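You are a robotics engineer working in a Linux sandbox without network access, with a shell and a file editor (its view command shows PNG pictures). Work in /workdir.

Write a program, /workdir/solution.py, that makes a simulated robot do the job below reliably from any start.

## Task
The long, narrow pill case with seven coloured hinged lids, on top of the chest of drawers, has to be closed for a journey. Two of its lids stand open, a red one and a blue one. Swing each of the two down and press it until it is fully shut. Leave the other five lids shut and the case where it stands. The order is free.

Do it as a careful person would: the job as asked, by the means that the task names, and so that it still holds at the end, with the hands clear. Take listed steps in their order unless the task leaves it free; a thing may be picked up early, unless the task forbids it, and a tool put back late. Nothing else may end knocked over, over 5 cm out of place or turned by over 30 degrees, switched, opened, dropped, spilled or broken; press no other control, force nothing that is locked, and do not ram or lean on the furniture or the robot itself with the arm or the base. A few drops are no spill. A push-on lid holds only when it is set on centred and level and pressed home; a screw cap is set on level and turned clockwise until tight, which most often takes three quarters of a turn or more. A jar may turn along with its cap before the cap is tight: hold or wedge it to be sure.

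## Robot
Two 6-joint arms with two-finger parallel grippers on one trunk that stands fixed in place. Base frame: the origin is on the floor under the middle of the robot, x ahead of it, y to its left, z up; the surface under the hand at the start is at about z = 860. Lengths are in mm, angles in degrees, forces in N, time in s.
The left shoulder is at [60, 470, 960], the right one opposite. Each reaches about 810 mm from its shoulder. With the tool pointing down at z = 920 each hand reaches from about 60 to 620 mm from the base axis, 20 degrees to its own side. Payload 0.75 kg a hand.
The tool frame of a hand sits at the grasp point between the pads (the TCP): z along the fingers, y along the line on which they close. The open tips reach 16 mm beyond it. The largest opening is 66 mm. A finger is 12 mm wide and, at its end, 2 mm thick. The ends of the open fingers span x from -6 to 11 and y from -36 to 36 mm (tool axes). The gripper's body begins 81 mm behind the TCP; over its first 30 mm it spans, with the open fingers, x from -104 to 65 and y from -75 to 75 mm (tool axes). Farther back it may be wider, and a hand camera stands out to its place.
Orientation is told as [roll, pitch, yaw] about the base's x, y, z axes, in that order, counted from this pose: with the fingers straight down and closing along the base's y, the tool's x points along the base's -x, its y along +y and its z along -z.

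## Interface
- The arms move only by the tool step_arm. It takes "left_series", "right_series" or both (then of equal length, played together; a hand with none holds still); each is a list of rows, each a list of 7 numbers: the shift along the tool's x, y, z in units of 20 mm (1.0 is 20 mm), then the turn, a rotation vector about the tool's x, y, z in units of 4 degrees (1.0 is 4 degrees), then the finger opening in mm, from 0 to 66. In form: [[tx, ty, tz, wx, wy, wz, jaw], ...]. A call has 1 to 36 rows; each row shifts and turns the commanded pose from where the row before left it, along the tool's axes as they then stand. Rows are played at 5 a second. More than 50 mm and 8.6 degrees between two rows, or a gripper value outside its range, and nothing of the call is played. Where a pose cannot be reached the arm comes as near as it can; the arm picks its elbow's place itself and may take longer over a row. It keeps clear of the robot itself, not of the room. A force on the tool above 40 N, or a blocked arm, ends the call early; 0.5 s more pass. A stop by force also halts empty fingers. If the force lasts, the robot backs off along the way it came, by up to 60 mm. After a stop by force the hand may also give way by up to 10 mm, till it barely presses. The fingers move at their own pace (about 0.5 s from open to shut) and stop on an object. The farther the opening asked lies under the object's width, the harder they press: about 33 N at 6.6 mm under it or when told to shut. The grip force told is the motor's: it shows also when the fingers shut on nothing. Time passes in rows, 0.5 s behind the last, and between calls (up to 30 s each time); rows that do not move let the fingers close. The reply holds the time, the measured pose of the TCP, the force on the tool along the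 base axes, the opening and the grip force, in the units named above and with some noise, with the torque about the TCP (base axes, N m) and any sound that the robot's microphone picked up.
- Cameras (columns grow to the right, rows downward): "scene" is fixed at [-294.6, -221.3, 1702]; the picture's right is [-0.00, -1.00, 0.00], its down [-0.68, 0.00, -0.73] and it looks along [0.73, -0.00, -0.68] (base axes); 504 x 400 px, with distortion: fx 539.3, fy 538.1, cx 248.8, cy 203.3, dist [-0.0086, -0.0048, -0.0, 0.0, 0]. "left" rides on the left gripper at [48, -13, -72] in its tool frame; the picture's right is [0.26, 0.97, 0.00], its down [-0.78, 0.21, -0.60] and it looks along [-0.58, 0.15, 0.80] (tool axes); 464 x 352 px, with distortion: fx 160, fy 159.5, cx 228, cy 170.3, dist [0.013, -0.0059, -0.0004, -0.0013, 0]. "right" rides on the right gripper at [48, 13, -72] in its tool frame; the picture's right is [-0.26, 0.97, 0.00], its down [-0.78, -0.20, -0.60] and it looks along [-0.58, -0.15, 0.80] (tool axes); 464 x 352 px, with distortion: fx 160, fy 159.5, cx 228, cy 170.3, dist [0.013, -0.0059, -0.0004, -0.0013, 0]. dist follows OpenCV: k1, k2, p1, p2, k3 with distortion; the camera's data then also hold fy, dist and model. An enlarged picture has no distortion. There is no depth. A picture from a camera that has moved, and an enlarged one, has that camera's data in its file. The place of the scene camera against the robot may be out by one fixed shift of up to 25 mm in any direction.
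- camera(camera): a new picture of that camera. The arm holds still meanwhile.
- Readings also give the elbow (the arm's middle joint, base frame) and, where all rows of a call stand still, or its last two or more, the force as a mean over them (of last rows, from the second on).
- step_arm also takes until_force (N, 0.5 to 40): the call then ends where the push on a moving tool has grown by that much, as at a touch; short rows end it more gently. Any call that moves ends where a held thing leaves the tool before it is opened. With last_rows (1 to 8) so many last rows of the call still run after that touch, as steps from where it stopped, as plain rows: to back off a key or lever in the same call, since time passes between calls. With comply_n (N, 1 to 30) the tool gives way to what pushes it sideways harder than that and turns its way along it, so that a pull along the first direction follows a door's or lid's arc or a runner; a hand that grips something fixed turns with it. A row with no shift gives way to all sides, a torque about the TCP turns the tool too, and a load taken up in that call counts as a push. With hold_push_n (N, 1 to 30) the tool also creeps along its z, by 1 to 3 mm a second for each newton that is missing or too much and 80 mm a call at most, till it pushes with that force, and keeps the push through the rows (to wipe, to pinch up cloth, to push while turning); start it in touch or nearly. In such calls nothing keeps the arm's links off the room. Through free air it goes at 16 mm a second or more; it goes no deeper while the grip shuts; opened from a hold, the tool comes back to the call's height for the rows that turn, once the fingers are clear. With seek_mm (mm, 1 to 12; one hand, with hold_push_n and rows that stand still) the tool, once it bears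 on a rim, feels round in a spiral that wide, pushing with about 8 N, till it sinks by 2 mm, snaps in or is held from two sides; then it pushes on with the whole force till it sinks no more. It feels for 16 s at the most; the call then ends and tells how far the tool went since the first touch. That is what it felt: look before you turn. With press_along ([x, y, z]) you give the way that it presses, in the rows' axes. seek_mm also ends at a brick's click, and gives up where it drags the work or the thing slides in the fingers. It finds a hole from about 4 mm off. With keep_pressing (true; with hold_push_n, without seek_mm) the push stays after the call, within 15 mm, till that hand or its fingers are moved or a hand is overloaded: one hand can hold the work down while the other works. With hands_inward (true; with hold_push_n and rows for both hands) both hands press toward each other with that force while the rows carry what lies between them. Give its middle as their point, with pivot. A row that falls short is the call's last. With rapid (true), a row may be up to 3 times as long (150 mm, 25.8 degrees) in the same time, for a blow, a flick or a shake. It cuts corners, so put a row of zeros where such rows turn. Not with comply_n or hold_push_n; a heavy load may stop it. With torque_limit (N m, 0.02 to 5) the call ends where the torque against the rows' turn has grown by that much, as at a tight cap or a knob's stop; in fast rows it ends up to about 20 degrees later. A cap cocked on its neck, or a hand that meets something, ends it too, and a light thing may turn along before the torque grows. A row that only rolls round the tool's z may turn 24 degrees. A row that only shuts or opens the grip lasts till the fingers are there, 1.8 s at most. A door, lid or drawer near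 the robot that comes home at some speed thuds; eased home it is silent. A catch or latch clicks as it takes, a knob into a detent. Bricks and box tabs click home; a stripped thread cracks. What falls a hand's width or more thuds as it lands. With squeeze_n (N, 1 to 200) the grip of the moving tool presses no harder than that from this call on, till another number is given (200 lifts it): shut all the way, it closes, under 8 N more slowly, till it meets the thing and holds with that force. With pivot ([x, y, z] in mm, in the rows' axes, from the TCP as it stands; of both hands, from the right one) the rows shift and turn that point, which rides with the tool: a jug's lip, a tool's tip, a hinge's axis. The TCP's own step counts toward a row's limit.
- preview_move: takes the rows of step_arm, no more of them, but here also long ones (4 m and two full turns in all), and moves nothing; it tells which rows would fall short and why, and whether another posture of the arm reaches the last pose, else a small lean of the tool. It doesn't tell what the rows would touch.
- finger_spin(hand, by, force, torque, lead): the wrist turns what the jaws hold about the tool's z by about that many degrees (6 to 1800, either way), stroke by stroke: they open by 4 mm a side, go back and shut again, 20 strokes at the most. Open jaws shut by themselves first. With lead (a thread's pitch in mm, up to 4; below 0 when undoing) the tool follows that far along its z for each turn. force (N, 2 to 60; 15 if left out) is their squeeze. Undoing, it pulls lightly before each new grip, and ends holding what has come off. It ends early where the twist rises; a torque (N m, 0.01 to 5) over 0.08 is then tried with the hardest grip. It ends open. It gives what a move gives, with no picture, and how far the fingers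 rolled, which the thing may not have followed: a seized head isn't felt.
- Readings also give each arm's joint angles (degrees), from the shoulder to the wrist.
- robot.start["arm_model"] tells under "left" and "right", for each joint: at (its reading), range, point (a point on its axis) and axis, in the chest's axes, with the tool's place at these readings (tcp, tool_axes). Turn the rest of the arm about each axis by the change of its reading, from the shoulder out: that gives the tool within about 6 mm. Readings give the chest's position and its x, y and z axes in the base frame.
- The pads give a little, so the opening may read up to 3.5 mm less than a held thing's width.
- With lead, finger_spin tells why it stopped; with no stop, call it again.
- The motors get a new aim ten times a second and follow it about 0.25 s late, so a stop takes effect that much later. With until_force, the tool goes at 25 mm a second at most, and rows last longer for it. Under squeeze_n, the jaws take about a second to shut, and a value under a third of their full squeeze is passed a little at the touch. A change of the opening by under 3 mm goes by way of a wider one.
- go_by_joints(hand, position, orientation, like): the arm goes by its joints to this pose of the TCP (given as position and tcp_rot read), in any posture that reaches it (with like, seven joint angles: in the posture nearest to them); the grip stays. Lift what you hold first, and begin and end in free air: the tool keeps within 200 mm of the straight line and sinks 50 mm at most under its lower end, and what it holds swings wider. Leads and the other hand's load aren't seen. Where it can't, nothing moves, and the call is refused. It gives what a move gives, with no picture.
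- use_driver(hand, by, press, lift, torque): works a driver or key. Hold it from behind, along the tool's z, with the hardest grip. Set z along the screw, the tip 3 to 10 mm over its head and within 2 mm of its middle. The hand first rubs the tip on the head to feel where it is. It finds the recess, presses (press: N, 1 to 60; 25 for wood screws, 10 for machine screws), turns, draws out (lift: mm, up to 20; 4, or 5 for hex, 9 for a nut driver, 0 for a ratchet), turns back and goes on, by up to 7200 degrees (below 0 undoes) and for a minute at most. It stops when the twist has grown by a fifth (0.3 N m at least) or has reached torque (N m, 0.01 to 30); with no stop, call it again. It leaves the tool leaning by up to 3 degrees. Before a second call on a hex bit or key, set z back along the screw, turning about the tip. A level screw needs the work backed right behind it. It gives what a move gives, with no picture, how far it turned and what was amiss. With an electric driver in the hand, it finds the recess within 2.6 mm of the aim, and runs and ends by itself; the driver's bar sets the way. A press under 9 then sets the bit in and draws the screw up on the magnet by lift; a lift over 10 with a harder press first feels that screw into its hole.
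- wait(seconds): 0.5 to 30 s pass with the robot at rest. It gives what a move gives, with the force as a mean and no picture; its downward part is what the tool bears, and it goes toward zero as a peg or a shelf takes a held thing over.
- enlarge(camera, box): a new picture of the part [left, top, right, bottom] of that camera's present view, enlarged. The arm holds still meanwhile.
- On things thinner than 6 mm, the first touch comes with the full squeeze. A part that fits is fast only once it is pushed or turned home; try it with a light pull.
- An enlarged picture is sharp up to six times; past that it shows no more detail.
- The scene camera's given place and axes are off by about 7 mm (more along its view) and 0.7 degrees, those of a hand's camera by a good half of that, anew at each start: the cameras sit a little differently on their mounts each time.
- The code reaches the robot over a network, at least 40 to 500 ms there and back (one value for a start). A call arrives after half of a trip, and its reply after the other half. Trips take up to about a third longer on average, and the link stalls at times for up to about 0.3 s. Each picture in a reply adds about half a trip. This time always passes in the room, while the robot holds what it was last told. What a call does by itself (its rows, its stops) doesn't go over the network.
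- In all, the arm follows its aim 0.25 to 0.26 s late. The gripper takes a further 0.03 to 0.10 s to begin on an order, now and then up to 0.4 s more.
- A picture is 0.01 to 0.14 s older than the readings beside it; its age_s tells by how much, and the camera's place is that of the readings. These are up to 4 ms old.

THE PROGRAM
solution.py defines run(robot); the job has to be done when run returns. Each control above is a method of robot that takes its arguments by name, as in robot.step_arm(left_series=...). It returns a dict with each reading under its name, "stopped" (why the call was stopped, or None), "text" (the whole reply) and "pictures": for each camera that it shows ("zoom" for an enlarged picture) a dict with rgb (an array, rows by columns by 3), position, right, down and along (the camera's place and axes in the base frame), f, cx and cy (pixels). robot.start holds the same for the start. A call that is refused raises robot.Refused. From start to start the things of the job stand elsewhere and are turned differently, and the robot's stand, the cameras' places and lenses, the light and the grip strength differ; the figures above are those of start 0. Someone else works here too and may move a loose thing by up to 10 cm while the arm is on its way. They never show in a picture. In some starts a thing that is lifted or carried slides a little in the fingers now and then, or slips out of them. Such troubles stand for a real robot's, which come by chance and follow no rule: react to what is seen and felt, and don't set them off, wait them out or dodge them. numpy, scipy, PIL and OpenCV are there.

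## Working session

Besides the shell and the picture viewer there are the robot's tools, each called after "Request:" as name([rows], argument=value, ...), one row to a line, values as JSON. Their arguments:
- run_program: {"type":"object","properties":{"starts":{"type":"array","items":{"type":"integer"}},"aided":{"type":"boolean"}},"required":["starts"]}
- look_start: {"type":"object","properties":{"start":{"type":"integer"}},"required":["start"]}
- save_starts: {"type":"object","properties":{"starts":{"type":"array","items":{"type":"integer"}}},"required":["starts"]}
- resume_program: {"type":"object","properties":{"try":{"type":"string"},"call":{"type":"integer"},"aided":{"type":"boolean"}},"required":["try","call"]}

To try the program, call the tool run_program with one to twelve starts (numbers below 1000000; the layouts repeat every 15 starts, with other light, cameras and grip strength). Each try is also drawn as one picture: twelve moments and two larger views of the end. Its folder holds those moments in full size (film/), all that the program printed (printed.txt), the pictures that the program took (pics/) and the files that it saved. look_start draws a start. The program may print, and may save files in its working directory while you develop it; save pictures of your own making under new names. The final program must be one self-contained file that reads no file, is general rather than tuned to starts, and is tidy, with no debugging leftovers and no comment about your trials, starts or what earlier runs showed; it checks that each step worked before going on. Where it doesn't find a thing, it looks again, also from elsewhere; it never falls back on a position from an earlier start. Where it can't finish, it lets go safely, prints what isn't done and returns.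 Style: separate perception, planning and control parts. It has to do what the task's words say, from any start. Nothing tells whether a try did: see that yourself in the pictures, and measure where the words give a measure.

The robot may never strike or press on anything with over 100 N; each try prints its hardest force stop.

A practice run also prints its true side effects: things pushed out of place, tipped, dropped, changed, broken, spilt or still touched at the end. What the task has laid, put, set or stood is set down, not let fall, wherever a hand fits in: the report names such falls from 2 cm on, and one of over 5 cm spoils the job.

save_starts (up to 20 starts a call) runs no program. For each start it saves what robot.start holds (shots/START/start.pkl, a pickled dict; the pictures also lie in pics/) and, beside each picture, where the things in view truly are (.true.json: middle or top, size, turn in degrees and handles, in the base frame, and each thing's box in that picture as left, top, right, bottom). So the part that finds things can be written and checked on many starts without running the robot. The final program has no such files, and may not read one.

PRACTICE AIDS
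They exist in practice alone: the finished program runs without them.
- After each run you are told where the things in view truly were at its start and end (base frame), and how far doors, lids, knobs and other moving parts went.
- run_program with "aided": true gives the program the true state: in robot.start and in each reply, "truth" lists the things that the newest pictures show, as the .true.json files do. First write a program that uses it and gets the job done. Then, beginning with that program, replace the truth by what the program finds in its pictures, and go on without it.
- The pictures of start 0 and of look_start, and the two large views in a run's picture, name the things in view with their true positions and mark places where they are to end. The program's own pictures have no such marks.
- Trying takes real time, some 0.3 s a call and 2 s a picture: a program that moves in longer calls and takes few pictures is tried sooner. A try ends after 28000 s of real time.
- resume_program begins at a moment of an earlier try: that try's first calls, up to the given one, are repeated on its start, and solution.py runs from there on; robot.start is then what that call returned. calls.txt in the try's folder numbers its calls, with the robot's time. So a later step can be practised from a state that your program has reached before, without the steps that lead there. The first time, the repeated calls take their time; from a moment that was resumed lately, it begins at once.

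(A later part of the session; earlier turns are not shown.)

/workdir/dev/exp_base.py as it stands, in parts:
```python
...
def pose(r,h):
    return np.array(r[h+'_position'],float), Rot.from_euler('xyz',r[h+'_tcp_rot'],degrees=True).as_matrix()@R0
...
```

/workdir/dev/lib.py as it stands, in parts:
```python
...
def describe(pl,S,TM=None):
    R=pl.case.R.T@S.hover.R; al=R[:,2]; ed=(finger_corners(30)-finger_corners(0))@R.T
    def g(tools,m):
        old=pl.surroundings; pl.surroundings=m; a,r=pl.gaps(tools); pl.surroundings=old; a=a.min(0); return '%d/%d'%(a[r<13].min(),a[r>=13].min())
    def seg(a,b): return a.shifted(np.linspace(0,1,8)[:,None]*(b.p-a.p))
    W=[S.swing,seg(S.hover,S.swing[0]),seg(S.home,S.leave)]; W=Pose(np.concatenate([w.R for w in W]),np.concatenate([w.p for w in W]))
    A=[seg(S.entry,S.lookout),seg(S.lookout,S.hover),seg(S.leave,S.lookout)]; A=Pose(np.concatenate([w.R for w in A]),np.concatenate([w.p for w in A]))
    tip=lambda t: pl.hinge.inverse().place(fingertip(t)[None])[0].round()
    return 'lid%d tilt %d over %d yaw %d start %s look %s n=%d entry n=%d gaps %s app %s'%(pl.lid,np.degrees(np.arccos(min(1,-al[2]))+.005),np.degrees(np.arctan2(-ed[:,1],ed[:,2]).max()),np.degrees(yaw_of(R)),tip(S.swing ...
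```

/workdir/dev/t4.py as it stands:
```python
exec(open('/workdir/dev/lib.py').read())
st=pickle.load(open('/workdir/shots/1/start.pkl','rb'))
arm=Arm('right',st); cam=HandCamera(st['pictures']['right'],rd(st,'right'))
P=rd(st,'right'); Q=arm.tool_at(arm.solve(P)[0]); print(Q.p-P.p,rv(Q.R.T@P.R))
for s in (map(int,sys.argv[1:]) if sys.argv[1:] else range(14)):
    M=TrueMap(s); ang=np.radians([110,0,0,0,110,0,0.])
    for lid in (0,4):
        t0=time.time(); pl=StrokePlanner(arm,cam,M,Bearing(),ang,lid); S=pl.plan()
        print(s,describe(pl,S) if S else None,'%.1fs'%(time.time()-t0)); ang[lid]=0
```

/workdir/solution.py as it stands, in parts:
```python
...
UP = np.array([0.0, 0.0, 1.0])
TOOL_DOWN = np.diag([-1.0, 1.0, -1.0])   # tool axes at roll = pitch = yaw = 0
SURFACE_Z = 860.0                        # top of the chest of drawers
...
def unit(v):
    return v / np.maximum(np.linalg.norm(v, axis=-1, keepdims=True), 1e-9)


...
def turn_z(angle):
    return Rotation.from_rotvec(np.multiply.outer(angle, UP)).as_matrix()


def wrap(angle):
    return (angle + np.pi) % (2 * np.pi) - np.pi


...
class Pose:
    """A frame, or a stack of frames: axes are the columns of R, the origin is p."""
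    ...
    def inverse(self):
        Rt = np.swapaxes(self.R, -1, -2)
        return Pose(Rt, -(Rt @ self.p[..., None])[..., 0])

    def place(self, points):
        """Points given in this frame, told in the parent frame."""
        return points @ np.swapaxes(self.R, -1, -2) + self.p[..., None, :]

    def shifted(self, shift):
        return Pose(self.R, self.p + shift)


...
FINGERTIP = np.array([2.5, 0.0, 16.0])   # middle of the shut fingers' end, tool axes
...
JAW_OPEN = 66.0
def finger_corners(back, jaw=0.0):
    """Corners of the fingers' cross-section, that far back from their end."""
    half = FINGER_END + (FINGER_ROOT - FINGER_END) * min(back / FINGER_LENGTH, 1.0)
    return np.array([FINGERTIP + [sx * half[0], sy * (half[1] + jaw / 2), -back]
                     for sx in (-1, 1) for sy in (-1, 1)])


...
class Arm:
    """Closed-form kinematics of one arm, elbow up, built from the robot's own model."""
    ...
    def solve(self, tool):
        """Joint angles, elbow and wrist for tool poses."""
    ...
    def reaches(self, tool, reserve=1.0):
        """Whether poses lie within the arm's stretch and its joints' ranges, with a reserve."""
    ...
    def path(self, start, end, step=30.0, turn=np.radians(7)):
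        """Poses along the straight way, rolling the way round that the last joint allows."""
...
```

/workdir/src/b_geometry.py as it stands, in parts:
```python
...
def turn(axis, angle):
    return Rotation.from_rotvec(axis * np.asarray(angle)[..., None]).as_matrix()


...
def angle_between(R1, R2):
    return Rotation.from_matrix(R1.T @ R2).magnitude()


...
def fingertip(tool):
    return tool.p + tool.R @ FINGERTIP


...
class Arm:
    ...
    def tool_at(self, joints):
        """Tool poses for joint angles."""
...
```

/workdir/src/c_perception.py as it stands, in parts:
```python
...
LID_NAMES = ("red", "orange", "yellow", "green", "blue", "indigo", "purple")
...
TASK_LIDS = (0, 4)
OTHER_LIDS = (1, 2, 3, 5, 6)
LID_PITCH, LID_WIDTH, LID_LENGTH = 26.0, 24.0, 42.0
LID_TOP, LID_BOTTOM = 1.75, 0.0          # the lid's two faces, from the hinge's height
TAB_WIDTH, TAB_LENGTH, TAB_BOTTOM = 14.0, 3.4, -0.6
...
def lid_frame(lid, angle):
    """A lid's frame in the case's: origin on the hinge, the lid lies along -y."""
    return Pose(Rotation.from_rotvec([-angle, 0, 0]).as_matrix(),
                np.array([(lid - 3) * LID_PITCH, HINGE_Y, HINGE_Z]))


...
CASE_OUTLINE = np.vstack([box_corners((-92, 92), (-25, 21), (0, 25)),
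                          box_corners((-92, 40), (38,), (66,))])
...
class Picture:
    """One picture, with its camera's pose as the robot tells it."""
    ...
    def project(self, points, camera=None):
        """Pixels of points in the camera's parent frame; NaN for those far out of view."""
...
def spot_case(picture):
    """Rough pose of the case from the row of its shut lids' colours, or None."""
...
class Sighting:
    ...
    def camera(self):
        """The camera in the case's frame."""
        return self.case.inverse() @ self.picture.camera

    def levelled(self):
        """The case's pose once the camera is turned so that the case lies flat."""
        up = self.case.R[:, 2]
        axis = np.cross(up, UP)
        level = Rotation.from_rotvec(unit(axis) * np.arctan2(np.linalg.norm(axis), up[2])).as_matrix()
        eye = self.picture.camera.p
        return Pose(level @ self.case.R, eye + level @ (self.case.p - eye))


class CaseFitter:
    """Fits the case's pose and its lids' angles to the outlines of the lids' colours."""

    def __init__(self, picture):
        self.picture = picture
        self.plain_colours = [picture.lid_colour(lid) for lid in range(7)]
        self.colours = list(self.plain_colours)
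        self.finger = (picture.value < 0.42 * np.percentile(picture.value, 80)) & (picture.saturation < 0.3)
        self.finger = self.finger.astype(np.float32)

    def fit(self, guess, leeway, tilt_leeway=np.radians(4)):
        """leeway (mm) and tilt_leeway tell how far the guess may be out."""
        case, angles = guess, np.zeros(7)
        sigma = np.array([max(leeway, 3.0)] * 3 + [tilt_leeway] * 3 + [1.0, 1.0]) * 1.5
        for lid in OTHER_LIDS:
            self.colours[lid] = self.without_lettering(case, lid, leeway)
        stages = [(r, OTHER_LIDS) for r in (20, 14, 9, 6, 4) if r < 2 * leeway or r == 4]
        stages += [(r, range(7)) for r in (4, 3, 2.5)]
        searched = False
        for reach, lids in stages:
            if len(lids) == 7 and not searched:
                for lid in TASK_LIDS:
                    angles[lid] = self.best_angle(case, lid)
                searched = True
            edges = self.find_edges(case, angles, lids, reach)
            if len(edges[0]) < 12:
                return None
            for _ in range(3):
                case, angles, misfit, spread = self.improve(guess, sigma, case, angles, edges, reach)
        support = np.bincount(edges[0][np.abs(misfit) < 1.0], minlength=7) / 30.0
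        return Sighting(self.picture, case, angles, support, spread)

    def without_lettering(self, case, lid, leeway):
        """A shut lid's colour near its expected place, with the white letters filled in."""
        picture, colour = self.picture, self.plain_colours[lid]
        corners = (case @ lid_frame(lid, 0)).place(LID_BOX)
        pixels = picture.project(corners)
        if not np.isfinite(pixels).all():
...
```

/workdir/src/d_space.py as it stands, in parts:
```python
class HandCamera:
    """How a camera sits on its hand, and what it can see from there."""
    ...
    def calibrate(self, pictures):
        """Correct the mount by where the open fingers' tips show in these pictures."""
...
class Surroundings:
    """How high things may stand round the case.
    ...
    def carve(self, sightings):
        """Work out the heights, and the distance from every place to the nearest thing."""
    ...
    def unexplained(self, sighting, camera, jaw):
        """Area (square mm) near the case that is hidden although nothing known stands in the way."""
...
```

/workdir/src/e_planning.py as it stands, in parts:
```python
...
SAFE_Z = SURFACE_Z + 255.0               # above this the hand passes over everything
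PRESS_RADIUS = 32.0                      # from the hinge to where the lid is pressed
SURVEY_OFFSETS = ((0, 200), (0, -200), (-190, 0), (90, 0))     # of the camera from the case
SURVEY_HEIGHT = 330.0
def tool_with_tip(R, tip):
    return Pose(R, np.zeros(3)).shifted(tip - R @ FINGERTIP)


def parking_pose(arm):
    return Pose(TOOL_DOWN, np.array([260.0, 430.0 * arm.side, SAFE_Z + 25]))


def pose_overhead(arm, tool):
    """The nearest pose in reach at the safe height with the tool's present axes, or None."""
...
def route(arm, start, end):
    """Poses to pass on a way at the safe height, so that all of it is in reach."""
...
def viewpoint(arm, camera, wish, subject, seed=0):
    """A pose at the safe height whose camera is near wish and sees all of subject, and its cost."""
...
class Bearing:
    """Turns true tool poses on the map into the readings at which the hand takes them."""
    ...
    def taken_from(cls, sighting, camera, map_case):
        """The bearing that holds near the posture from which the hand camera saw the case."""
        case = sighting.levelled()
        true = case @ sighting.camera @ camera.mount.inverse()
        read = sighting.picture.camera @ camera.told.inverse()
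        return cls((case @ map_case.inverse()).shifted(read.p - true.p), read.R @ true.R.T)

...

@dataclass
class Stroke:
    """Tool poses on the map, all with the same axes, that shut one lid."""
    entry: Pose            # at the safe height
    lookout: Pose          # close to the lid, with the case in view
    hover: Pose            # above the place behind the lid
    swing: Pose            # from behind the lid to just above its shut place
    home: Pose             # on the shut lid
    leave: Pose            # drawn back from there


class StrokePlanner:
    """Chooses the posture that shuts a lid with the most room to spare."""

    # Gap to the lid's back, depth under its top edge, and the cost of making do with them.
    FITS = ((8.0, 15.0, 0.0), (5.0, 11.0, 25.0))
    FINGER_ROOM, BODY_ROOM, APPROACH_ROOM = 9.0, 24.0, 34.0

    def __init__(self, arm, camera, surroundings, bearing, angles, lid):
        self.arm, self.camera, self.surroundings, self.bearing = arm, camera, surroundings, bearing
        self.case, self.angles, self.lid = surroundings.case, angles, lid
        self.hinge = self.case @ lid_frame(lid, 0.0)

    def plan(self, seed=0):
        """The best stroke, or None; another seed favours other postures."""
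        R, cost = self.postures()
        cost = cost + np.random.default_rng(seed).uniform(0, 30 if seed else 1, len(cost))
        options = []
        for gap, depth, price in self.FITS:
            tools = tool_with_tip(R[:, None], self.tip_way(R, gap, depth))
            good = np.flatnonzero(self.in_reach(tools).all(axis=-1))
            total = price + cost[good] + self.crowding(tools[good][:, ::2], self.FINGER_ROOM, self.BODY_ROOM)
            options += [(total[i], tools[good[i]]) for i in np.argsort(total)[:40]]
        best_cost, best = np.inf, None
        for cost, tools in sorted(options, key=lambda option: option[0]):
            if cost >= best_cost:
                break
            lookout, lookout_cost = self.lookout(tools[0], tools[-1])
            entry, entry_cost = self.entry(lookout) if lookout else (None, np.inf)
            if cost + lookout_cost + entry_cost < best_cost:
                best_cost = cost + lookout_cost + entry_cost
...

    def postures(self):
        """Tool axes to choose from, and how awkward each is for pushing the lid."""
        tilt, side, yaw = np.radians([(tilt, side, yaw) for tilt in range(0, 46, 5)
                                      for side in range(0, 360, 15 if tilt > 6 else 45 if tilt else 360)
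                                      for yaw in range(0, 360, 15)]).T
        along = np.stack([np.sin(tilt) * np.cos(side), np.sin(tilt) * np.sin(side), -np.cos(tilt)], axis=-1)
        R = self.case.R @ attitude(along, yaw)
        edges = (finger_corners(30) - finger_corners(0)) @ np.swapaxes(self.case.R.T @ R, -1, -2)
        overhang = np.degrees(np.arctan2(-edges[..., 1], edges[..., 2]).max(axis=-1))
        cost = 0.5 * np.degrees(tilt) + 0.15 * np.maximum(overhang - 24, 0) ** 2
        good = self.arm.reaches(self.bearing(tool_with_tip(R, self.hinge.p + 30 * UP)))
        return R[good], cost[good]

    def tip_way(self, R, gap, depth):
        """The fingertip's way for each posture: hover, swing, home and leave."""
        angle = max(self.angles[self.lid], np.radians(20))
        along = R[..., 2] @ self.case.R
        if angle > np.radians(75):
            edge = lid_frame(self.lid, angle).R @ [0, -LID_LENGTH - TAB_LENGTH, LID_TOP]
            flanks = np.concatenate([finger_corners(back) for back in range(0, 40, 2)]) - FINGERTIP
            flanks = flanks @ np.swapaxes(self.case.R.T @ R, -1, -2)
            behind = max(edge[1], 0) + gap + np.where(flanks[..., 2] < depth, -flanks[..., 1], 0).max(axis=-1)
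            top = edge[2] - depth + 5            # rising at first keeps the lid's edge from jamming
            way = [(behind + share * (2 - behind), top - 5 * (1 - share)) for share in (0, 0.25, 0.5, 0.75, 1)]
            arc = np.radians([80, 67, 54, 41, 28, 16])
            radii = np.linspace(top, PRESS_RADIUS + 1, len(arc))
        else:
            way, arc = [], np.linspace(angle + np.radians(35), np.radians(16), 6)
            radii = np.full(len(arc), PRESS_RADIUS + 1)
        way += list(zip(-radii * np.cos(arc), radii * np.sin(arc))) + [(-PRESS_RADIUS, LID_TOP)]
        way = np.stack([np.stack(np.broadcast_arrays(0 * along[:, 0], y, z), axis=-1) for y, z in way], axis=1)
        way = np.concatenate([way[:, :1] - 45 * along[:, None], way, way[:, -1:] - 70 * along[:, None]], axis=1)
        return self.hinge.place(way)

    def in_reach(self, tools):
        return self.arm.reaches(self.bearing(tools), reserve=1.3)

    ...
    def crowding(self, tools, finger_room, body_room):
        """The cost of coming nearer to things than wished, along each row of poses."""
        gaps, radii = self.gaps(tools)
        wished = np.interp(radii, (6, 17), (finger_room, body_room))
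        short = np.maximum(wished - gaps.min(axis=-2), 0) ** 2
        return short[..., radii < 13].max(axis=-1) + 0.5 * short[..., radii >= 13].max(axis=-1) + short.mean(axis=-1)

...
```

```bash
cd /workdir; grep -rh -i "reach\|short" runs/*/printed.txt | head -5; python - <<'E'
import pickle,glob
for f in ['runs/005_start2/log.pkl','runs/003_start1/log.pkl']:
    L=pickle.load(open(f,'rb')); L=L[0] if isinstance(L,tuple) else L
    seen=set()
    for e in L:
        r=[x for x in e if isinstance(x,dict) and 'text' in x]
        if not r: continue
        for l in r[0]['text'].split('\n'):
            k=l.split(':')[0][:25]
            if k not in seen and not k.startswith(('left_','right_')): seen.add(k); print(repr(l[:260]))
E
```

```text
'time: 0.0'
'chest position: [-0.0, -0.1, 960.1]'
'chest axes: [[1.0, 0.0, 0.0], [0.0, 1.0, 0.0], [0.0, 0.0, 1.0]]'
"left joints allow a turn about the tool's z of: [240.0, -100.0]"
"right joints allow a turn about the tool's z of: [110.0, -240.0]"
'1.95 times; it has an f, cx and cy of its own'
'time: 3.2'
"left joints allow a turn about the tool's z of: [210.0, -140.0]"
'chest position: [-0.2, -0.1, 959.8]'
'chest axes: [[1.0, 0.0, 0.0], [0.0, 1.0, 0.0], [0.0, 0.0, 1.0]]'
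"right joints allow a turn about the tool's z of: [110.0, -230.0]"
'taken'
'2.01 times; it has an f, cx and cy of its own'
'1.97 times; it has an f, cx and cy of its own'
'heard: click'
```

```bash
cd /workdir; python - <<'E'
s=open('src/e_planning.py').read()
a=s.index('@dataclass\nclass Stroke:'); b=s.index('    def postures(self):')
s=s[:a]+'''@dataclass
class Fit:
    """Where the fingertip is put behind the open lid."""
    gap: float             # between the fingers and the lid's back
    depth: float           # under the lid's top edge
    aside: float           # off the lid's middle, along the row
    cost: float            # of making do with this


FITS = (Fit(8, 15, 0, 0),) + tuple(Fit(gap, depth, aside, cost + abs(aside))
                                   for gap, depth, cost in ((5, 11, 20), (3.5, 9, 60)) for aside in (0, -7, 7))


@dataclass
class Stroke:
    """How one lid is to be shut; the tool keeps the same axes throughout."""
    entry: Pose            # at the safe height
    lookout: Pose          # close to the lid, with the case in view
    fit: Fit


class StrokePlanner:
    """Chooses the posture that shuts a lid with the most room to spare."""

    FINGER_ROOM, BODY_ROOM, APPROACH_ROOM = 12.0, 26.0, 36.0

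    def __init__(self, arm, camera, surroundings, bearing, angles, lid):
        self.arm, self.camera, self.surroundings, self.bearing = arm, camera, surroundings, bearing
        self.case, self.angles, self.lid = surroundings.case, angles, lid
        self.hinge = self.case @ lid_frame(lid, 0.0)

    def plan(self, seed=0):
        """The best stroke, or None; another seed favours other postures."""
        R, cost = self.postures()
        cost = cost + np.random.default_rng(seed).uniform(0, 30 if seed else 1, len(cost))
        options = []
        for fit in FITS:
            tools = self.way(R, fit)[:, [0, 1, 3, 6, -2, -1]]
            good = np.flatnonzero(self.in_reach(tools).all(axis=-1))
            total = fit.cost + cost[good] + self.crowding(tools[good], self.FINGER_ROOM, self.BODY_ROOM)
            options += [(total[i], fit, tools[good[i]]) for i in np.argsort(total)[:30]]
        best_cost, best = np.inf, None
        for cost, fit, tools in sorted(options, key=lambda option: option[0]):
            if cost >= best_cost:
                break
            lookout, lookout_cost = self.lookout(tools[0], tools[-1])
            entry, entry_cost = self.entry(lookout) if lookout else (None, np.inf)
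            if cost + lookout_cost + entry_cost < best_cost:
                best_cost, best = cost + lookout_cost + entry_cost, Stroke(entry, lookout, fit)
        return best

'''+s[b:]
a=s.index('    def tip_way(self'); b=s.index('    def in_reach(self')
s=s[:a]+'''    def way(self, R, fit):
        """Tool poses for each posture: above the start, behind the lid, round the hinge, home, drawn back."""
        angle = max(self.angles[self.lid], np.radians(20))
        in_case = self.case.R.T @ R
        arc = np.linspace(min(angle + np.radians(35), np.radians(110)), np.radians(16), 8)
        swing = (PRESS_RADIUS + 1) * np.column_stack([0 * arc, -np.cos(arc), np.sin(arc)])
        swing = np.tile(swing, (len(R), 1, 1))
        if angle > np.radians(70):
            _, lean, height = lid_frame(self.lid, angle).R @ [0, -LID_LENGTH - TAB_LENGTH, LID_TOP]
            flanks = np.concatenate([finger_corners(back) for back in range(40)]) - FINGERTIP
            flanks = flanks @ np.swapaxes(in_case, -1, -2)
            bulge = np.where(flanks[..., 2] < fit.depth, -flanks[..., 1], 0).max(axis=-1)
            start = np.column_stack(np.broadcast_arrays(fit.aside, max(lean, 0) + fit.gap + bulge, height - fit.depth))
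            top = height - fit.depth + 4         # rising at first keeps the lid's edge from jamming
            rise = start[:, None] + np.linspace(0, 1, 5)[:, None] * ([0, 2, top] - start[:, None])
            arc = np.linspace(np.radians(80), np.radians(16), 6)
            radius = np.linspace(top, PRESS_RADIUS + 1, len(arc))[:, None]
            fall = radius * np.column_stack([0 * arc, -np.cos(arc), np.sin(arc)])
            swing = np.concatenate([rise, np.tile(fall, (len(R), 1, 1))], axis=1)
        home = np.tile([0, -PRESS_RADIUS, LID_TOP], (len(R), 1, 1))
        along = in_case[:, None, :, 2]
        tips = np.concatenate([swing[:, :1] - 45 * along, swing, home, home - 70 * along], axis=1)
        return tool_with_tip(R[:, None], self.hinge.place(tips))

'''+s[b:]
open('src/e_planning.py','w').write(s)
s=open('dev/lib.py').read()
s=s.replace("    R=pl.case.R.T@S.hover.R;","    w=pl.way(S.entry.R[None],S.fit)[0]; S.hover,S.swing,S.home,S.leave=w[0],w[1:-2],w[-2],w[-1]\n    R=pl.case.R.T@S.hover.R;").replace("tip(S.swing[0])[1:]","tip(S.swing[0])")
open('dev/lib.py','w').write(s)
E
cat > src/f_control.py <<'E'


# ======================================================================================
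# Control: moving the hands, and doing the job
# ======================================================================================

class Trouble(Exception):
    """A step did not work out."""


class Rearranged(Trouble):
    """Things no longer stand where the map has them."""


class Hand:
    """One arm.  Its soft joints trail their aim, so each is led by what it was last seen to trail."""

    MOST_LEAD = np.radians(5)

    def __init__(self, robot, name):
        self.robot, self.name = robot, name
        self.arm = Arm(name, robot.start)
        self.pose = self.aim = self.read(robot.start)
        self.camera = HandCamera(robot.start["pictures"][name], self.pose)
        self.jaw = JAW_OPEN
        self.leads = np.zeros((2, 6))            # for each joint's two ways of turning
        self.ways = np.zeros(6, int)
        self.clicks = 0

    def read(self, reply):
        R = Rotation.from_euler("xyz", reply[f"{self.name}_tcp_rot"], degrees=True).as_matrix()
        return Pose(R @ TOOL_DOWN, np.array(reply[f"{self.name}_position"], float))

    def play(self, aims):
        """Send the arm through these aims."""
        rows = []
        for aim in aims:
            step = self.aim.inverse() @ aim
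            twist = Rotation.from_matrix(step.R).as_rotvec()
            parts = int(max(np.linalg.norm(step.p) / 45, np.degrees(np.linalg.norm(twist)) / 8)) + 1
            for part in range(parts):
                shift = Rotation.from_rotvec(-twist * part / parts).apply(step.p / parts)
                rows.append([*(shift / 20), *(np.degrees(twist) / parts / 4), self.jaw])
            self.aim = aim
        for first in range(0, len(rows), 36):
            reply = self.robot.step_arm(**{f"{self.name}_series": np.array(rows[first:first + 36]).tolist()})
            self.pose = self.read(reply)
            self.clicks += "click" in str(reply.get("heard"))
            if reply["stopped"] or "out of reach" in reply["text"]:
                self.aim = self.pose
                raise Trouble(f"the {self.name} arm stopped: {reply['stopped'] or 'out of reach'}")

    def move(self, *stops, free=True):
        """Go straight through these poses; free tells that nothing will be in the way."""
        aims, start = [], self.pose
        joints = self.arm.solve(start)[0]
        for stop in stops:
            for wanted in self.arm.solve(self.arm.path(start, stop))[0]:
                change = wrap(wanted - joints)
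                self.ways = np.where(np.abs(change) > np.radians(0.08), change > 0, self.ways)
                aims.append(self.arm.tool_at(wanted + self.leads[self.ways, range(6)]))
                joints = wanted
            start = stop
        self.play(aims)
        if self.miss(start) > 45:
            self.aim = self.pose
            raise Trouble(f"the {self.name} arm did not get where it was sent")
        if free:
            trail = wrap(self.arm.solve(self.aim)[0] - self.arm.solve(self.pose)[0])
            self.leads[self.ways, range(6)] = np.clip(trail, -self.MOST_LEAD, self.MOST_LEAD)

    def miss(self, target):
        return np.linalg.norm(fingertip(self.pose) - fingertip(target))

    def settle(self, target, within, tries=4):
        """Move, and correct until the fingertip is that near to its place."""
        for _ in range(tries):
            self.move(target)
            if self.miss(target) < within:
                break

    def rest(self):
        self.play([self.aim, self.aim])

    def rise(self):
        """Go up to the safe height."""
        if fingertip(self.pose)[2] < SAFE_Z - 15:
            self.move(pose_overhead(self.arm, self.pose) or self.pose.shifted(60 * UP))

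    def fly(self, target, jaw):
        """Go to a pose at the safe height, staying up there."""
        self.rise()
        self.jaw = jaw
        self.move(*route(self.arm, self.pose, target))

    def park(self):
        self.fly(parking_pose(self.arm), self.jaw)

    def press(self, home, overtravel):
        """Press straight down on what lies at home until it clicks, or that hard (mm of aim)."""
        before, clicked = self.clicks, False
        for depth in np.arange(-3.0, overtravel + 12, 3.0):
            target = home.shifted(-depth * UP)
            self.move(target, free=False)
            if clicked or fingertip(self.pose)[2] - fingertip(target)[2] > overtravel:
                break
            clicked = self.clicks > before


def sight_case(robot, camera, expected=None):
    """Take a picture and find the case in it, sharpened by an enlarged one; None if it isn't there."""
    whole = Picture(robot.camera(camera=camera)["pictures"][camera])
    for guess in filter(None, (spot_case(whole), expected)):
        box = case_box(whole, guess)
        if box is None:
            continue
        close = Picture(robot.enlarge(camera=camera, box=box)["pictures"]["zoom"], whole.balance)
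        sighting = CaseFitter(close).fit(guess, 14, np.radians(1 if camera == "scene" else 3.5))
        if sighting is not None and sighting.trustworthy():
            sighting.picture = whole
            return sighting
    return None


class Job:
    """Finds the case, maps the room round it and shuts its open lids one by one."""

    PASSES = 8

    def __init__(self, robot):
        self.robot = robot
        self.hands = [Hand(robot, "left"), Hand(robot, "right")]
        self.hand = None                 # the one that does the work
        self.surroundings = self.bearing = self.overview = None
        self.angles = np.zeros(7)
        self.open_lids = list(TASK_LIDS)
        self.strokes = dict.fromkeys(TASK_LIDS, 0)
        self.surveys = 0
        self.way_back = []               # readings that lead up to the safe height, the last one first

    def run(self):
        """Work until both lids are seen to be shut, trying again where a step fails."""
        setbacks = 0
        for _ in range(self.PASSES):
            try:
                if self.surroundings is None:
                    self.survey()
                for lid in list(self.open_lids):
                    self.shut_lid(lid, setbacks)
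                    self.withdraw()
                if not self.open_lids and self.confirm():
                    return
            except (Trouble, self.robot.Refused) as trouble:
                print(f"Trying again: {trouble}")
                setbacks += 1
                if isinstance(trouble, Rearranged) or setbacks % 2 == 0:
                    self.surroundings = None
                self.withdraw()

    def withdraw(self):
        """Go back up the way the hand came."""
        while self.way_back:
            try:
                self.hand.move(self.way_back.pop())
            except (Trouble, self.robot.Refused) as trouble:
                print(f"On the way back: {trouble}")

    def finish(self):
        """Take the hands clear and tell how things stand."""
        self.withdraw()
        try:
            if self.hand:
                self.hand.park()
        except (Trouble, self.robot.Refused) as trouble:
            print(f"While parking: {trouble}")
        if self.open_lids:
            print("Not done: not seen to be shut: " + ", ".join(f"the {LID_NAMES[lid]} lid" for lid in self.open_lids))
        else:
            print("Done: the red and the blue lid are shut.")

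    def look_from(self, hand, tool):
        hand.fly(tool, JAW_OPEN)
        hand.rest()
        return sight_case(self.robot, hand.name)

    def search(self):
        """Look for the case with the hand cameras, over one stretch of the surface after another."""
        for y in (-120, 120, -330, 330, 0):
            hand = self.hands[y <= 0]
            spot = np.array([470.0, y, SURFACE_Z])
            tool, _ = viewpoint(hand.arm, hand.camera, spot + [-120, 0, SURVEY_HEIGHT], spot[None], self.surveys)
            sighting = self.look_from(hand, tool) if tool else None
            hand.park()
            if sighting:
                return sighting
        raise Trouble("the pill case is not to be seen")

    def survey(self):
        """Find the case, look at it from all sides and map what stands round it."""
        self.surveys += 1
        for hand in self.hands:
            hand.rise()
        for hand in self.hands:
            hand.park()
        first = sight_case(self.robot, "scene") or self.search()
        case = upright([first])
        self.hand = min(self.hands, key=lambda hand: np.linalg.norm(hand.arm.shoulder - case.p))
        seen = {hand: [] for hand in self.hands}
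        for hand, tools in self.survey_stations(case):
            for tool in tools:
                sighting = self.look_from(hand, tool)
                if sighting and has_moved(case, sighting):
                    raise Rearranged("the case has been moved")
                if sighting:
                    seen[hand].append(sighting)
                    self.overview = tool
            if hand is not self.hand:
                hand.park()
        own = seen[self.hand]
        if len(own) < 2:
            raise Rearranged("the hand camera did not see the case")
        self.hand.camera.calibrate([sighting.picture for sighting in own])
        sightings = [first, *seen[self.hands[0]], *seen[self.hands[1]]]
        self.angles = lid_angles(sightings)
        self.surroundings = Surroundings(upright(own))
        self.surroundings.carve(sightings)
        self.bearing = Bearing()
        for sighting in own:
            self.check_map(sighting, JAW_OPEN)

    def survey_stations(self, case):
        """For each hand, the idle one first, the poses from which it is to look."""
        stations = {hand: [] for hand in sorted(self.hands, key=lambda hand: hand is self.hand)}
        for x, y in SURVEY_OFFSETS:
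            wish = case.p + [x, y, SURVEY_HEIGHT]
            hands = self.hands if y * self.hand.arm.side < 0 else [self.hand]
            options = [(*viewpoint(hand.arm, hand.camera, wish, case.place(CASE_OUTLINE), self.surveys), hand)
                       for hand in hands]
            tool, _, hand = min(options, key=lambda option: option[1])
            if tool:
                stations[hand].append(tool)
        return stations.items()

    def check_map(self, sighting, jaw):
        if has_moved(self.surroundings.case, sighting):
            raise Rearranged("the case has been moved")
        if self.surveys < 3 and self.surroundings.unexplained(sighting, self.hand.camera, jaw) > 1500:
            raise Rearranged("something near the case has been moved")

    def take_bearing(self):
        """Look at the case from where the hand is; None if it can't be seen."""
        self.hand.rest()
        sighting = sight_case(self.robot, self.hand.name, self.bearing.frame @ self.surroundings.case)
        if sighting:
            self.check_map(sighting, 0.0)
            self.bearing = Bearing.taken_from(sighting, self.hand.camera, self.surroundings.case)
        return sighting

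    def approach(self, stroke):
        """Go down to the stroke's lookout, taking new bearings until the hand is truly there."""
        hand = self.hand
        hand.fly(self.bearing(stroke.entry), 0.0)
        self.way_back.append(hand.pose)
        self.take_bearing()
        for _ in range(3):
            hand.settle(self.bearing(stroke.lookout), 4.0)
            sighting = self.take_bearing()
            if sighting is None:
                raise Trouble("the case is not to be seen from close by")
            there = self.bearing(stroke.lookout)
            if hand.miss(there) < 10 and angle_between(hand.pose.R, there.R) < np.radians(3):
                break
        self.way_back.append(hand.pose)
        return sighting

    def shut_lid(self, lid, seed):
        """Swing one lid down, press it home and look whether it is shut."""
        hand = self.hand
        planner = StrokePlanner(hand.arm, hand.camera, self.surroundings, self.bearing, self.angles, lid)
        stroke = planner.plan(seed + self.strokes[lid])
        if stroke is None:
            raise Trouble(f"no posture reaches the {LID_NAMES[lid]} lid")
        sighting = self.approach(stroke)
        if sighting.shows_angle(lid):
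            self.angles[lid] = sighting.angles[lid]
        way = self.bearing(planner.way(stroke.entry.R[None], stroke.fit)[0])
        if not hand.arm.reaches(way, reserve=0.4).all():
            raise Trouble(f"the {LID_NAMES[lid]} lid is out of this posture's reach")

        hand.settle(way[0], 2.0)
        self.way_back.append(way[0])
        for share in (0.35, 0.7, 1.0):
            target = way[0].shifted(share * (way[1].p - way[0].p))
            hand.settle(target, 2.0, tries=2)
            if hand.miss(target) > 6:
                raise Trouble(f"something is in the way behind the {LID_NAMES[lid]} lid")
        self.way_back[-1] = way[-1]
        self.strokes[lid] += 1
        clicks = hand.clicks
        for index in range(2, len(way.p) - 2):
            hand.settle(way[index], 4.0, tries=2)
        hand.press(way[-2], overtravel=8.0 + 4 * min(self.strokes[lid], 3))

        hand.move(self.way_back.pop(), self.way_back.pop())
        sighting = self.take_bearing()
        if sighting is None:
            raise Trouble(f"the {LID_NAMES[lid]} lid is not to be seen after pressing it")
        self.angles[lid] = sighting.angles[lid]
        if sighting.shows_shut(lid, hand.clicks > clicks):
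            self.open_lids.remove(lid)

    def confirm(self):
        """Look at the whole case once more; lids that stand open go back on the list."""
        sighting = self.look_from(self.hand, self.overview)
        for lid in TASK_LIDS:
            if sighting and sighting.angles[lid] > np.radians(15):
                self.angles[lid] = sighting.angles[lid]
                self.open_lids.append(lid)
        return not self.open_lids


def run(robot):
    job = Job(robot)
    try:
        job.run()
    finally:
        job.finish()
E
python - <<'E'
s=open('src/c_perception.py').read()
s=s.replace('''        return Pose(level @ self.case.R, eye + level @ (self.case.p - eye))
''','''        return Pose(level @ self.case.R, eye + level @ (self.case.p - eye))

    def trustworthy(self):
        """Whether enough of the case was found, and in a pose that it can have."""
        return (np.sum(self.support[list(OTHER_LIDS)] > 0.55) >= 3 and self.case.R[2, 2] > np.cos(np.radians(10))
                and abs(self.levelled().p[2] - SURFACE_Z) < 40)

    def shows_angle(self, lid):
        return self.support[lid] > 0.5 and self.spread[lid] < np.radians(2.5)

    def shows_shut(self, lid, clicked):
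        """Whether a lid is seen to be down; without its catch's click it has to lie quite flat."""
        return self.support[lid] > 0.4 and self.angles[lid] < np.radians(10 if clicked else 2.5)


def case_box(picture, case):
    """The part of the picture that holds the case, or None."""
    pixels = picture.project(case.place(CASE_OUTLINE))
    pixels = pixels[np.isfinite(pixels).all(axis=-1)]
    if not len(pixels):
        return None
    low = np.maximum(pixels.min(axis=0) - 16, 0).astype(int)
    high = np.minimum(pixels.max(axis=0) + 16, picture.size).astype(int)
    return [*low.tolist(), *high.tolist()] if (high - low > 30).all() else None


def upright(sightings):
    """The case's mean pose on the surface."""
    poses = [sighting.levelled() for sighting in sightings]
    x, y, _ = np.mean([pose.p for pose in poses], axis=0)
    row = np.sum([pose.R[:, 0] for pose in poses], axis=0)
    return Pose(turn_z(np.arctan2(row[1], row[0])), np.array([x, y, SURFACE_Z]))


def has_moved(case, sighting):
    """Whether the case is seen farther from this pose than the readings' errors explain."""
    now = upright([sighting])
    return np.linalg.norm(now.p - case.p) > 45 or angle_between(now.R, case.R) > np.radians(12)


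def lid_angles(sightings):
    """The lids' angles that several sightings agree on."""
    angles = np.zeros(7)
    for lid in TASK_LIDS:
        clear = [sighting for sighting in sightings if sighting.shows_angle(lid)]
        angles[lid] = np.median([sighting.angles[lid] for sighting in clear or sightings])
    return angles
''')
s=s.replace('''        axis = np.cross(up, UP)
        level = Rotation.from_rotvec(unit(axis) * np.arctan2(np.linalg.norm(axis), up[2])).as_matrix()
''','''        level = turn(unit(np.cross(up, UP)), np.arccos(min(up[2], 1.0)))
''')
open('src/c_perception.py','w').write(s)
E
cat > dev/wrap.py <<'E'


# ---- development logging ----
import pickle as _pk
_LOG=[]
def _plain(x):
    if isinstance(x,(Pose,Fit,Stroke,Bearing)): return (type(x).__name__,{k:_plain(v) for k,v in vars(x).items()})
    if isinstance(x,Sighting): return ('Sighting',{k:_plain(v) for k,v in vars(x).items() if k!='picture'})
    if isinstance(x,(list,tuple)): return [_plain(v) for v in x]
    return x
def _note(tag,**k): _LOG.append((tag,{a:_plain(b) for a,b in k.items()}))
def _after(cls,name,fn):
    old=getattr(cls,name)
    def new(self,*a,**k):
        r=old(self,*a,**k); fn(self,r,*a,**k); return r
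    setattr(cls,name,new)
_after(Hand,'move',lambda h,r,*s,**k:_note('move',hand=h.name,target=s[-1],pose=h.pose,aim=h.aim,free=k.get('free',True),leads=h.leads.copy()))
_after(StrokePlanner,'plan',lambda p,r,*a:_note('plan',lid=p.lid,stroke=r,angles=p.angles.copy(),bearing=p.bearing))
_after(StrokePlanner,'way',lambda p,r,R,f:len(R)==1 and _note('way',lid=p.lid,way=r[0],angles=p.angles.copy()))
_after(Surroundings,'carve',lambda m,r,s:_note('map',case=m.case,heights=m.heights.astype('u1')))
_after(Surroundings,'unexplained',lambda m,r,*a:_note('unexplained',area=r))
_after(HandCamera,'calibrate',lambda c,r,*a:_note('mount',mount=c.mount,told=c.told,ok=c.calibrated))
_after(Job,'take_bearing',lambda j,r:_note('bearing',bearing=j.bearing,ok=r is not None))
_sight=sight_case
def sight_case(robot,camera,expected=None):
    r=_sight(robot,camera,expected); _note('sight',camera=camera,sighting=r,expected=expected); return r
class _Robot:
    def __init__(self,robot): self._r=robot; self.start=robot.start; self.Refused=robot.Refused
    def __getattr__(self,name):
        def call(**k):
            r=getattr(self._r,name)(**k); _LOG.append(('call',dict(name=name,args=k,reply=r))); return r
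        return call
_run=run
def run(robot):
    try: _run(_Robot(robot))
    finally: _pk.dump((robot.start,_LOG),open('log.pkl','wb'))
E
cat > dev/build.sh <<'E'
cd /workdir; if [ "$1" = final ]; then cat src/*.py > solution.py; else cat src/*.py dev/wrap.py > solution.py; fi; python -c "import solution"
E
sh dev/build.sh; python dev/t4.py 3 6 9 11 12
```

```text
[0. 0. 0.] [ 0.  0. -0.]
3 lid0 tilt 35 over 30 yaw 75 start [ 0. 40. 27.] look [-33.   7.  85.] n=7 entry n=7 gaps 39/48 app 56/80 0.6s
3 lid4 tilt 40 over 44 yaw 75 start [-7. 41. 31.] look [-36. -40.  85.] n=6 entry n=5 gaps 39/38 app 64/73 0.5s
6 lid0 tilt 30 over 28 yaw -75 start [ 0. 39. 27.] look [ 56. -50. 105.] n=7 entry n=7 gaps 23/23 app 43/52 1.6s
6 lid4 tilt 10 over 16 yaw -30 start [-7. 29. 31.] look [18. 29. 85.] n=5 entry n=5 gaps 10/40 app 38/42 2.1s
9 lid0 tilt 0 over 16 yaw 89 start [ 0. 35. 27.] look [ 3. 15. 85.] n=7 entry n=7 gaps 65/51 app 84/92 2.4s
9 lid4 tilt 25 over 26 yaw 119 start [ 0. 38. 27.] look [-27.  20.  85.] n=7 entry n=7 gaps 10/41 app 28/84 1.3s
11 lid0 tilt 30 over 23 yaw -90 start [ 0. 37. 27.] look [ 45.   2. 125.] n=7 entry n=7 gaps 20/19 app 32/34 0.9s
11 lid4 tilt 5 over 17 yaw 105 start [ 0. 35. 27.] look [-2. 30. 85.] n=7 entry n=7 gaps 51/29 app 66/38 1.8s
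12 lid0 tilt 25 over 41 yaw 89 start [ 0. 45. 27.] look [ -5. -14.  85.] n=7 entry n=6 gaps 28/30 app 45/74 0.8s
12 lid4 tilt 30 over 43 yaw -15 start [-7. 32. 33.] look [-14.   5. 105.] n=5 entry n=5 gaps 3/33 app 24/67 0.5s
```

Request:
run_program(starts=[1])

```text
start 1: the program ran to its end; ended at 129 s after 102 calls; force stops 0; side effects: none; picture: runs/007_start1/film.png
truly, at the start (base frame, mm): Monday lid middle [397.0, -132.0, 904.0], turned to 110.0 degrees (shut 0.0, open 125.0); Friday lid middle [494.0, -170.0, 904.0], turned to 110.0 degrees (shut 0.0, open 125.0); teacup middle [390.0, -330.0, 891.0], turned -110.0 degrees; mug middle [410.0, 80.0, 907.0], turned -70.0 degrees; Tuesday lid middle [410.0, -170.0, 884.0], turned to -0.0 degrees (shut 0.0, open 125.0); Wednesday lid middle [434.0, -179.0, 884.0], turned to -0.0 degrees (shut 0.0, open 125.0); Thursday lid middle [459.0, -189.0, 884.0], turned to -0.0 degrees (shut 0.0, open 125.0); lid middle [570.0, -310.0, 1070.0], turned -90.0 degrees; Monday tablet middle [386.0, -159.0, 866.0], turned -13.0 degrees; pill box middle [459.0, -188.0, 871.0], turned -22.0 degrees; Saturday lid middle [507.0, -208.0, 884.0], turned to -0.0 degrees (shut 0.0, open 125.0); water bottle middle [570.0, -310.0, 966.0], turned -90.0 degrees; milk jug middle [440.0, -480.0, 910.0], turned -170.0 degrees; Sunday lid middle [531.0, -218.0, 884.0], turned to -0.0 degrees (shut 0.0, open 125.0); teaspoon middle [350.0, 250.0, 867.0], turned 100.0 degrees; mug middle [580.0, 30.0, 907.0], turned -120.0 degrees
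truly, at the end (base frame, mm): Monday lid middle [386.0, -161.0, 884.0], turned to -0.0 degrees (shut 0.0, open 125.0); Friday lid middle [482.0, -199.0, 884.0], turned to -0.0 degrees (shut 0.0, open 125.0); kettle lid middle [541.0, 345.0, 1075.0], turned to -0.0 degrees (shut 0.0, open 82.0); teacup middle [390.0, -330.0, 891.0], turned -110.0 degrees; milk jug middle [440.0, -480.0, 910.0], turned -170.0 degrees; teaspoon middle [350.0, 250.0, 867.0], turned 100.0 degrees; kettle switch middle [443.0, 293.0, 898.0], turned to 0.0 degrees (shut 0.0, open 14.0); lid middle [570.0, -310.0, 1070.0], turned -90.0 degrees; kettle middle [540.0, 317.0, 974.0], turned -90.0 degrees; water bottle middle [570.0, -310.0, 966.0], turned -90.0 degrees; Tuesday lid middle [410.0, -171.0, 884.0], turned to -0.0 degrees (shut 0.0, open 125.0); kettle base middle [540.0, 348.0, 871.0], turned -90.0 degrees; Wednesday lid middle [434.0, -180.0, 884.0], turned to -0.0 degrees (shut 0.0, open 125.0); Thursday lid middle [458.0, -190.0, 884.0], turned to -0.0 degrees (shut 0.0, open 125.0); pill box middle [459.0, -189.0, 871.0], turned -21.0 degrees; Saturday lid middle [507.0, -208.0, 884.0], turned to -0.0 degrees (shut 0.0, open 125.0)
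truly, parts that move: Monday lid turns from 0 (shut) to 125 (open) degrees: 110 at the start, -0 to 110 on the way, -0 at the end; Friday lid turns from 0 (shut) to 125 (open) degrees: 110 at the start, -0 to 110.1 on the way, -0 at the end; Tuesday lid turns from 0 (shut) to 125 (open) degrees: -0 at the start, -0 to -0 on the way, -0 at the end; Wednesday lid turns from 0 (shut) to 125 (open) degrees: -0 at the start, -0 to -0 on the way, -0 at the end; Thursday lid turns from 0 (shut) to 125 (open) degrees: -0 at the start, -0 to -0 on the way, -0 at the end; Saturday lid turns from 0 (shut) to 125 (open) degrees: -0 at the start, -0 to -0 on the way, -0 at the end; Sunday lid turns from 0 (shut) to 125 (open) degrees: -0 at the start, -0 to -0 on the way, -0 at the end; kettle switch turns from 0 (shut) to 14 (open) degrees: 0 at the start, 0 to 0 on the way, 0 at the end
Done: the red and the blue lid are shut.
```

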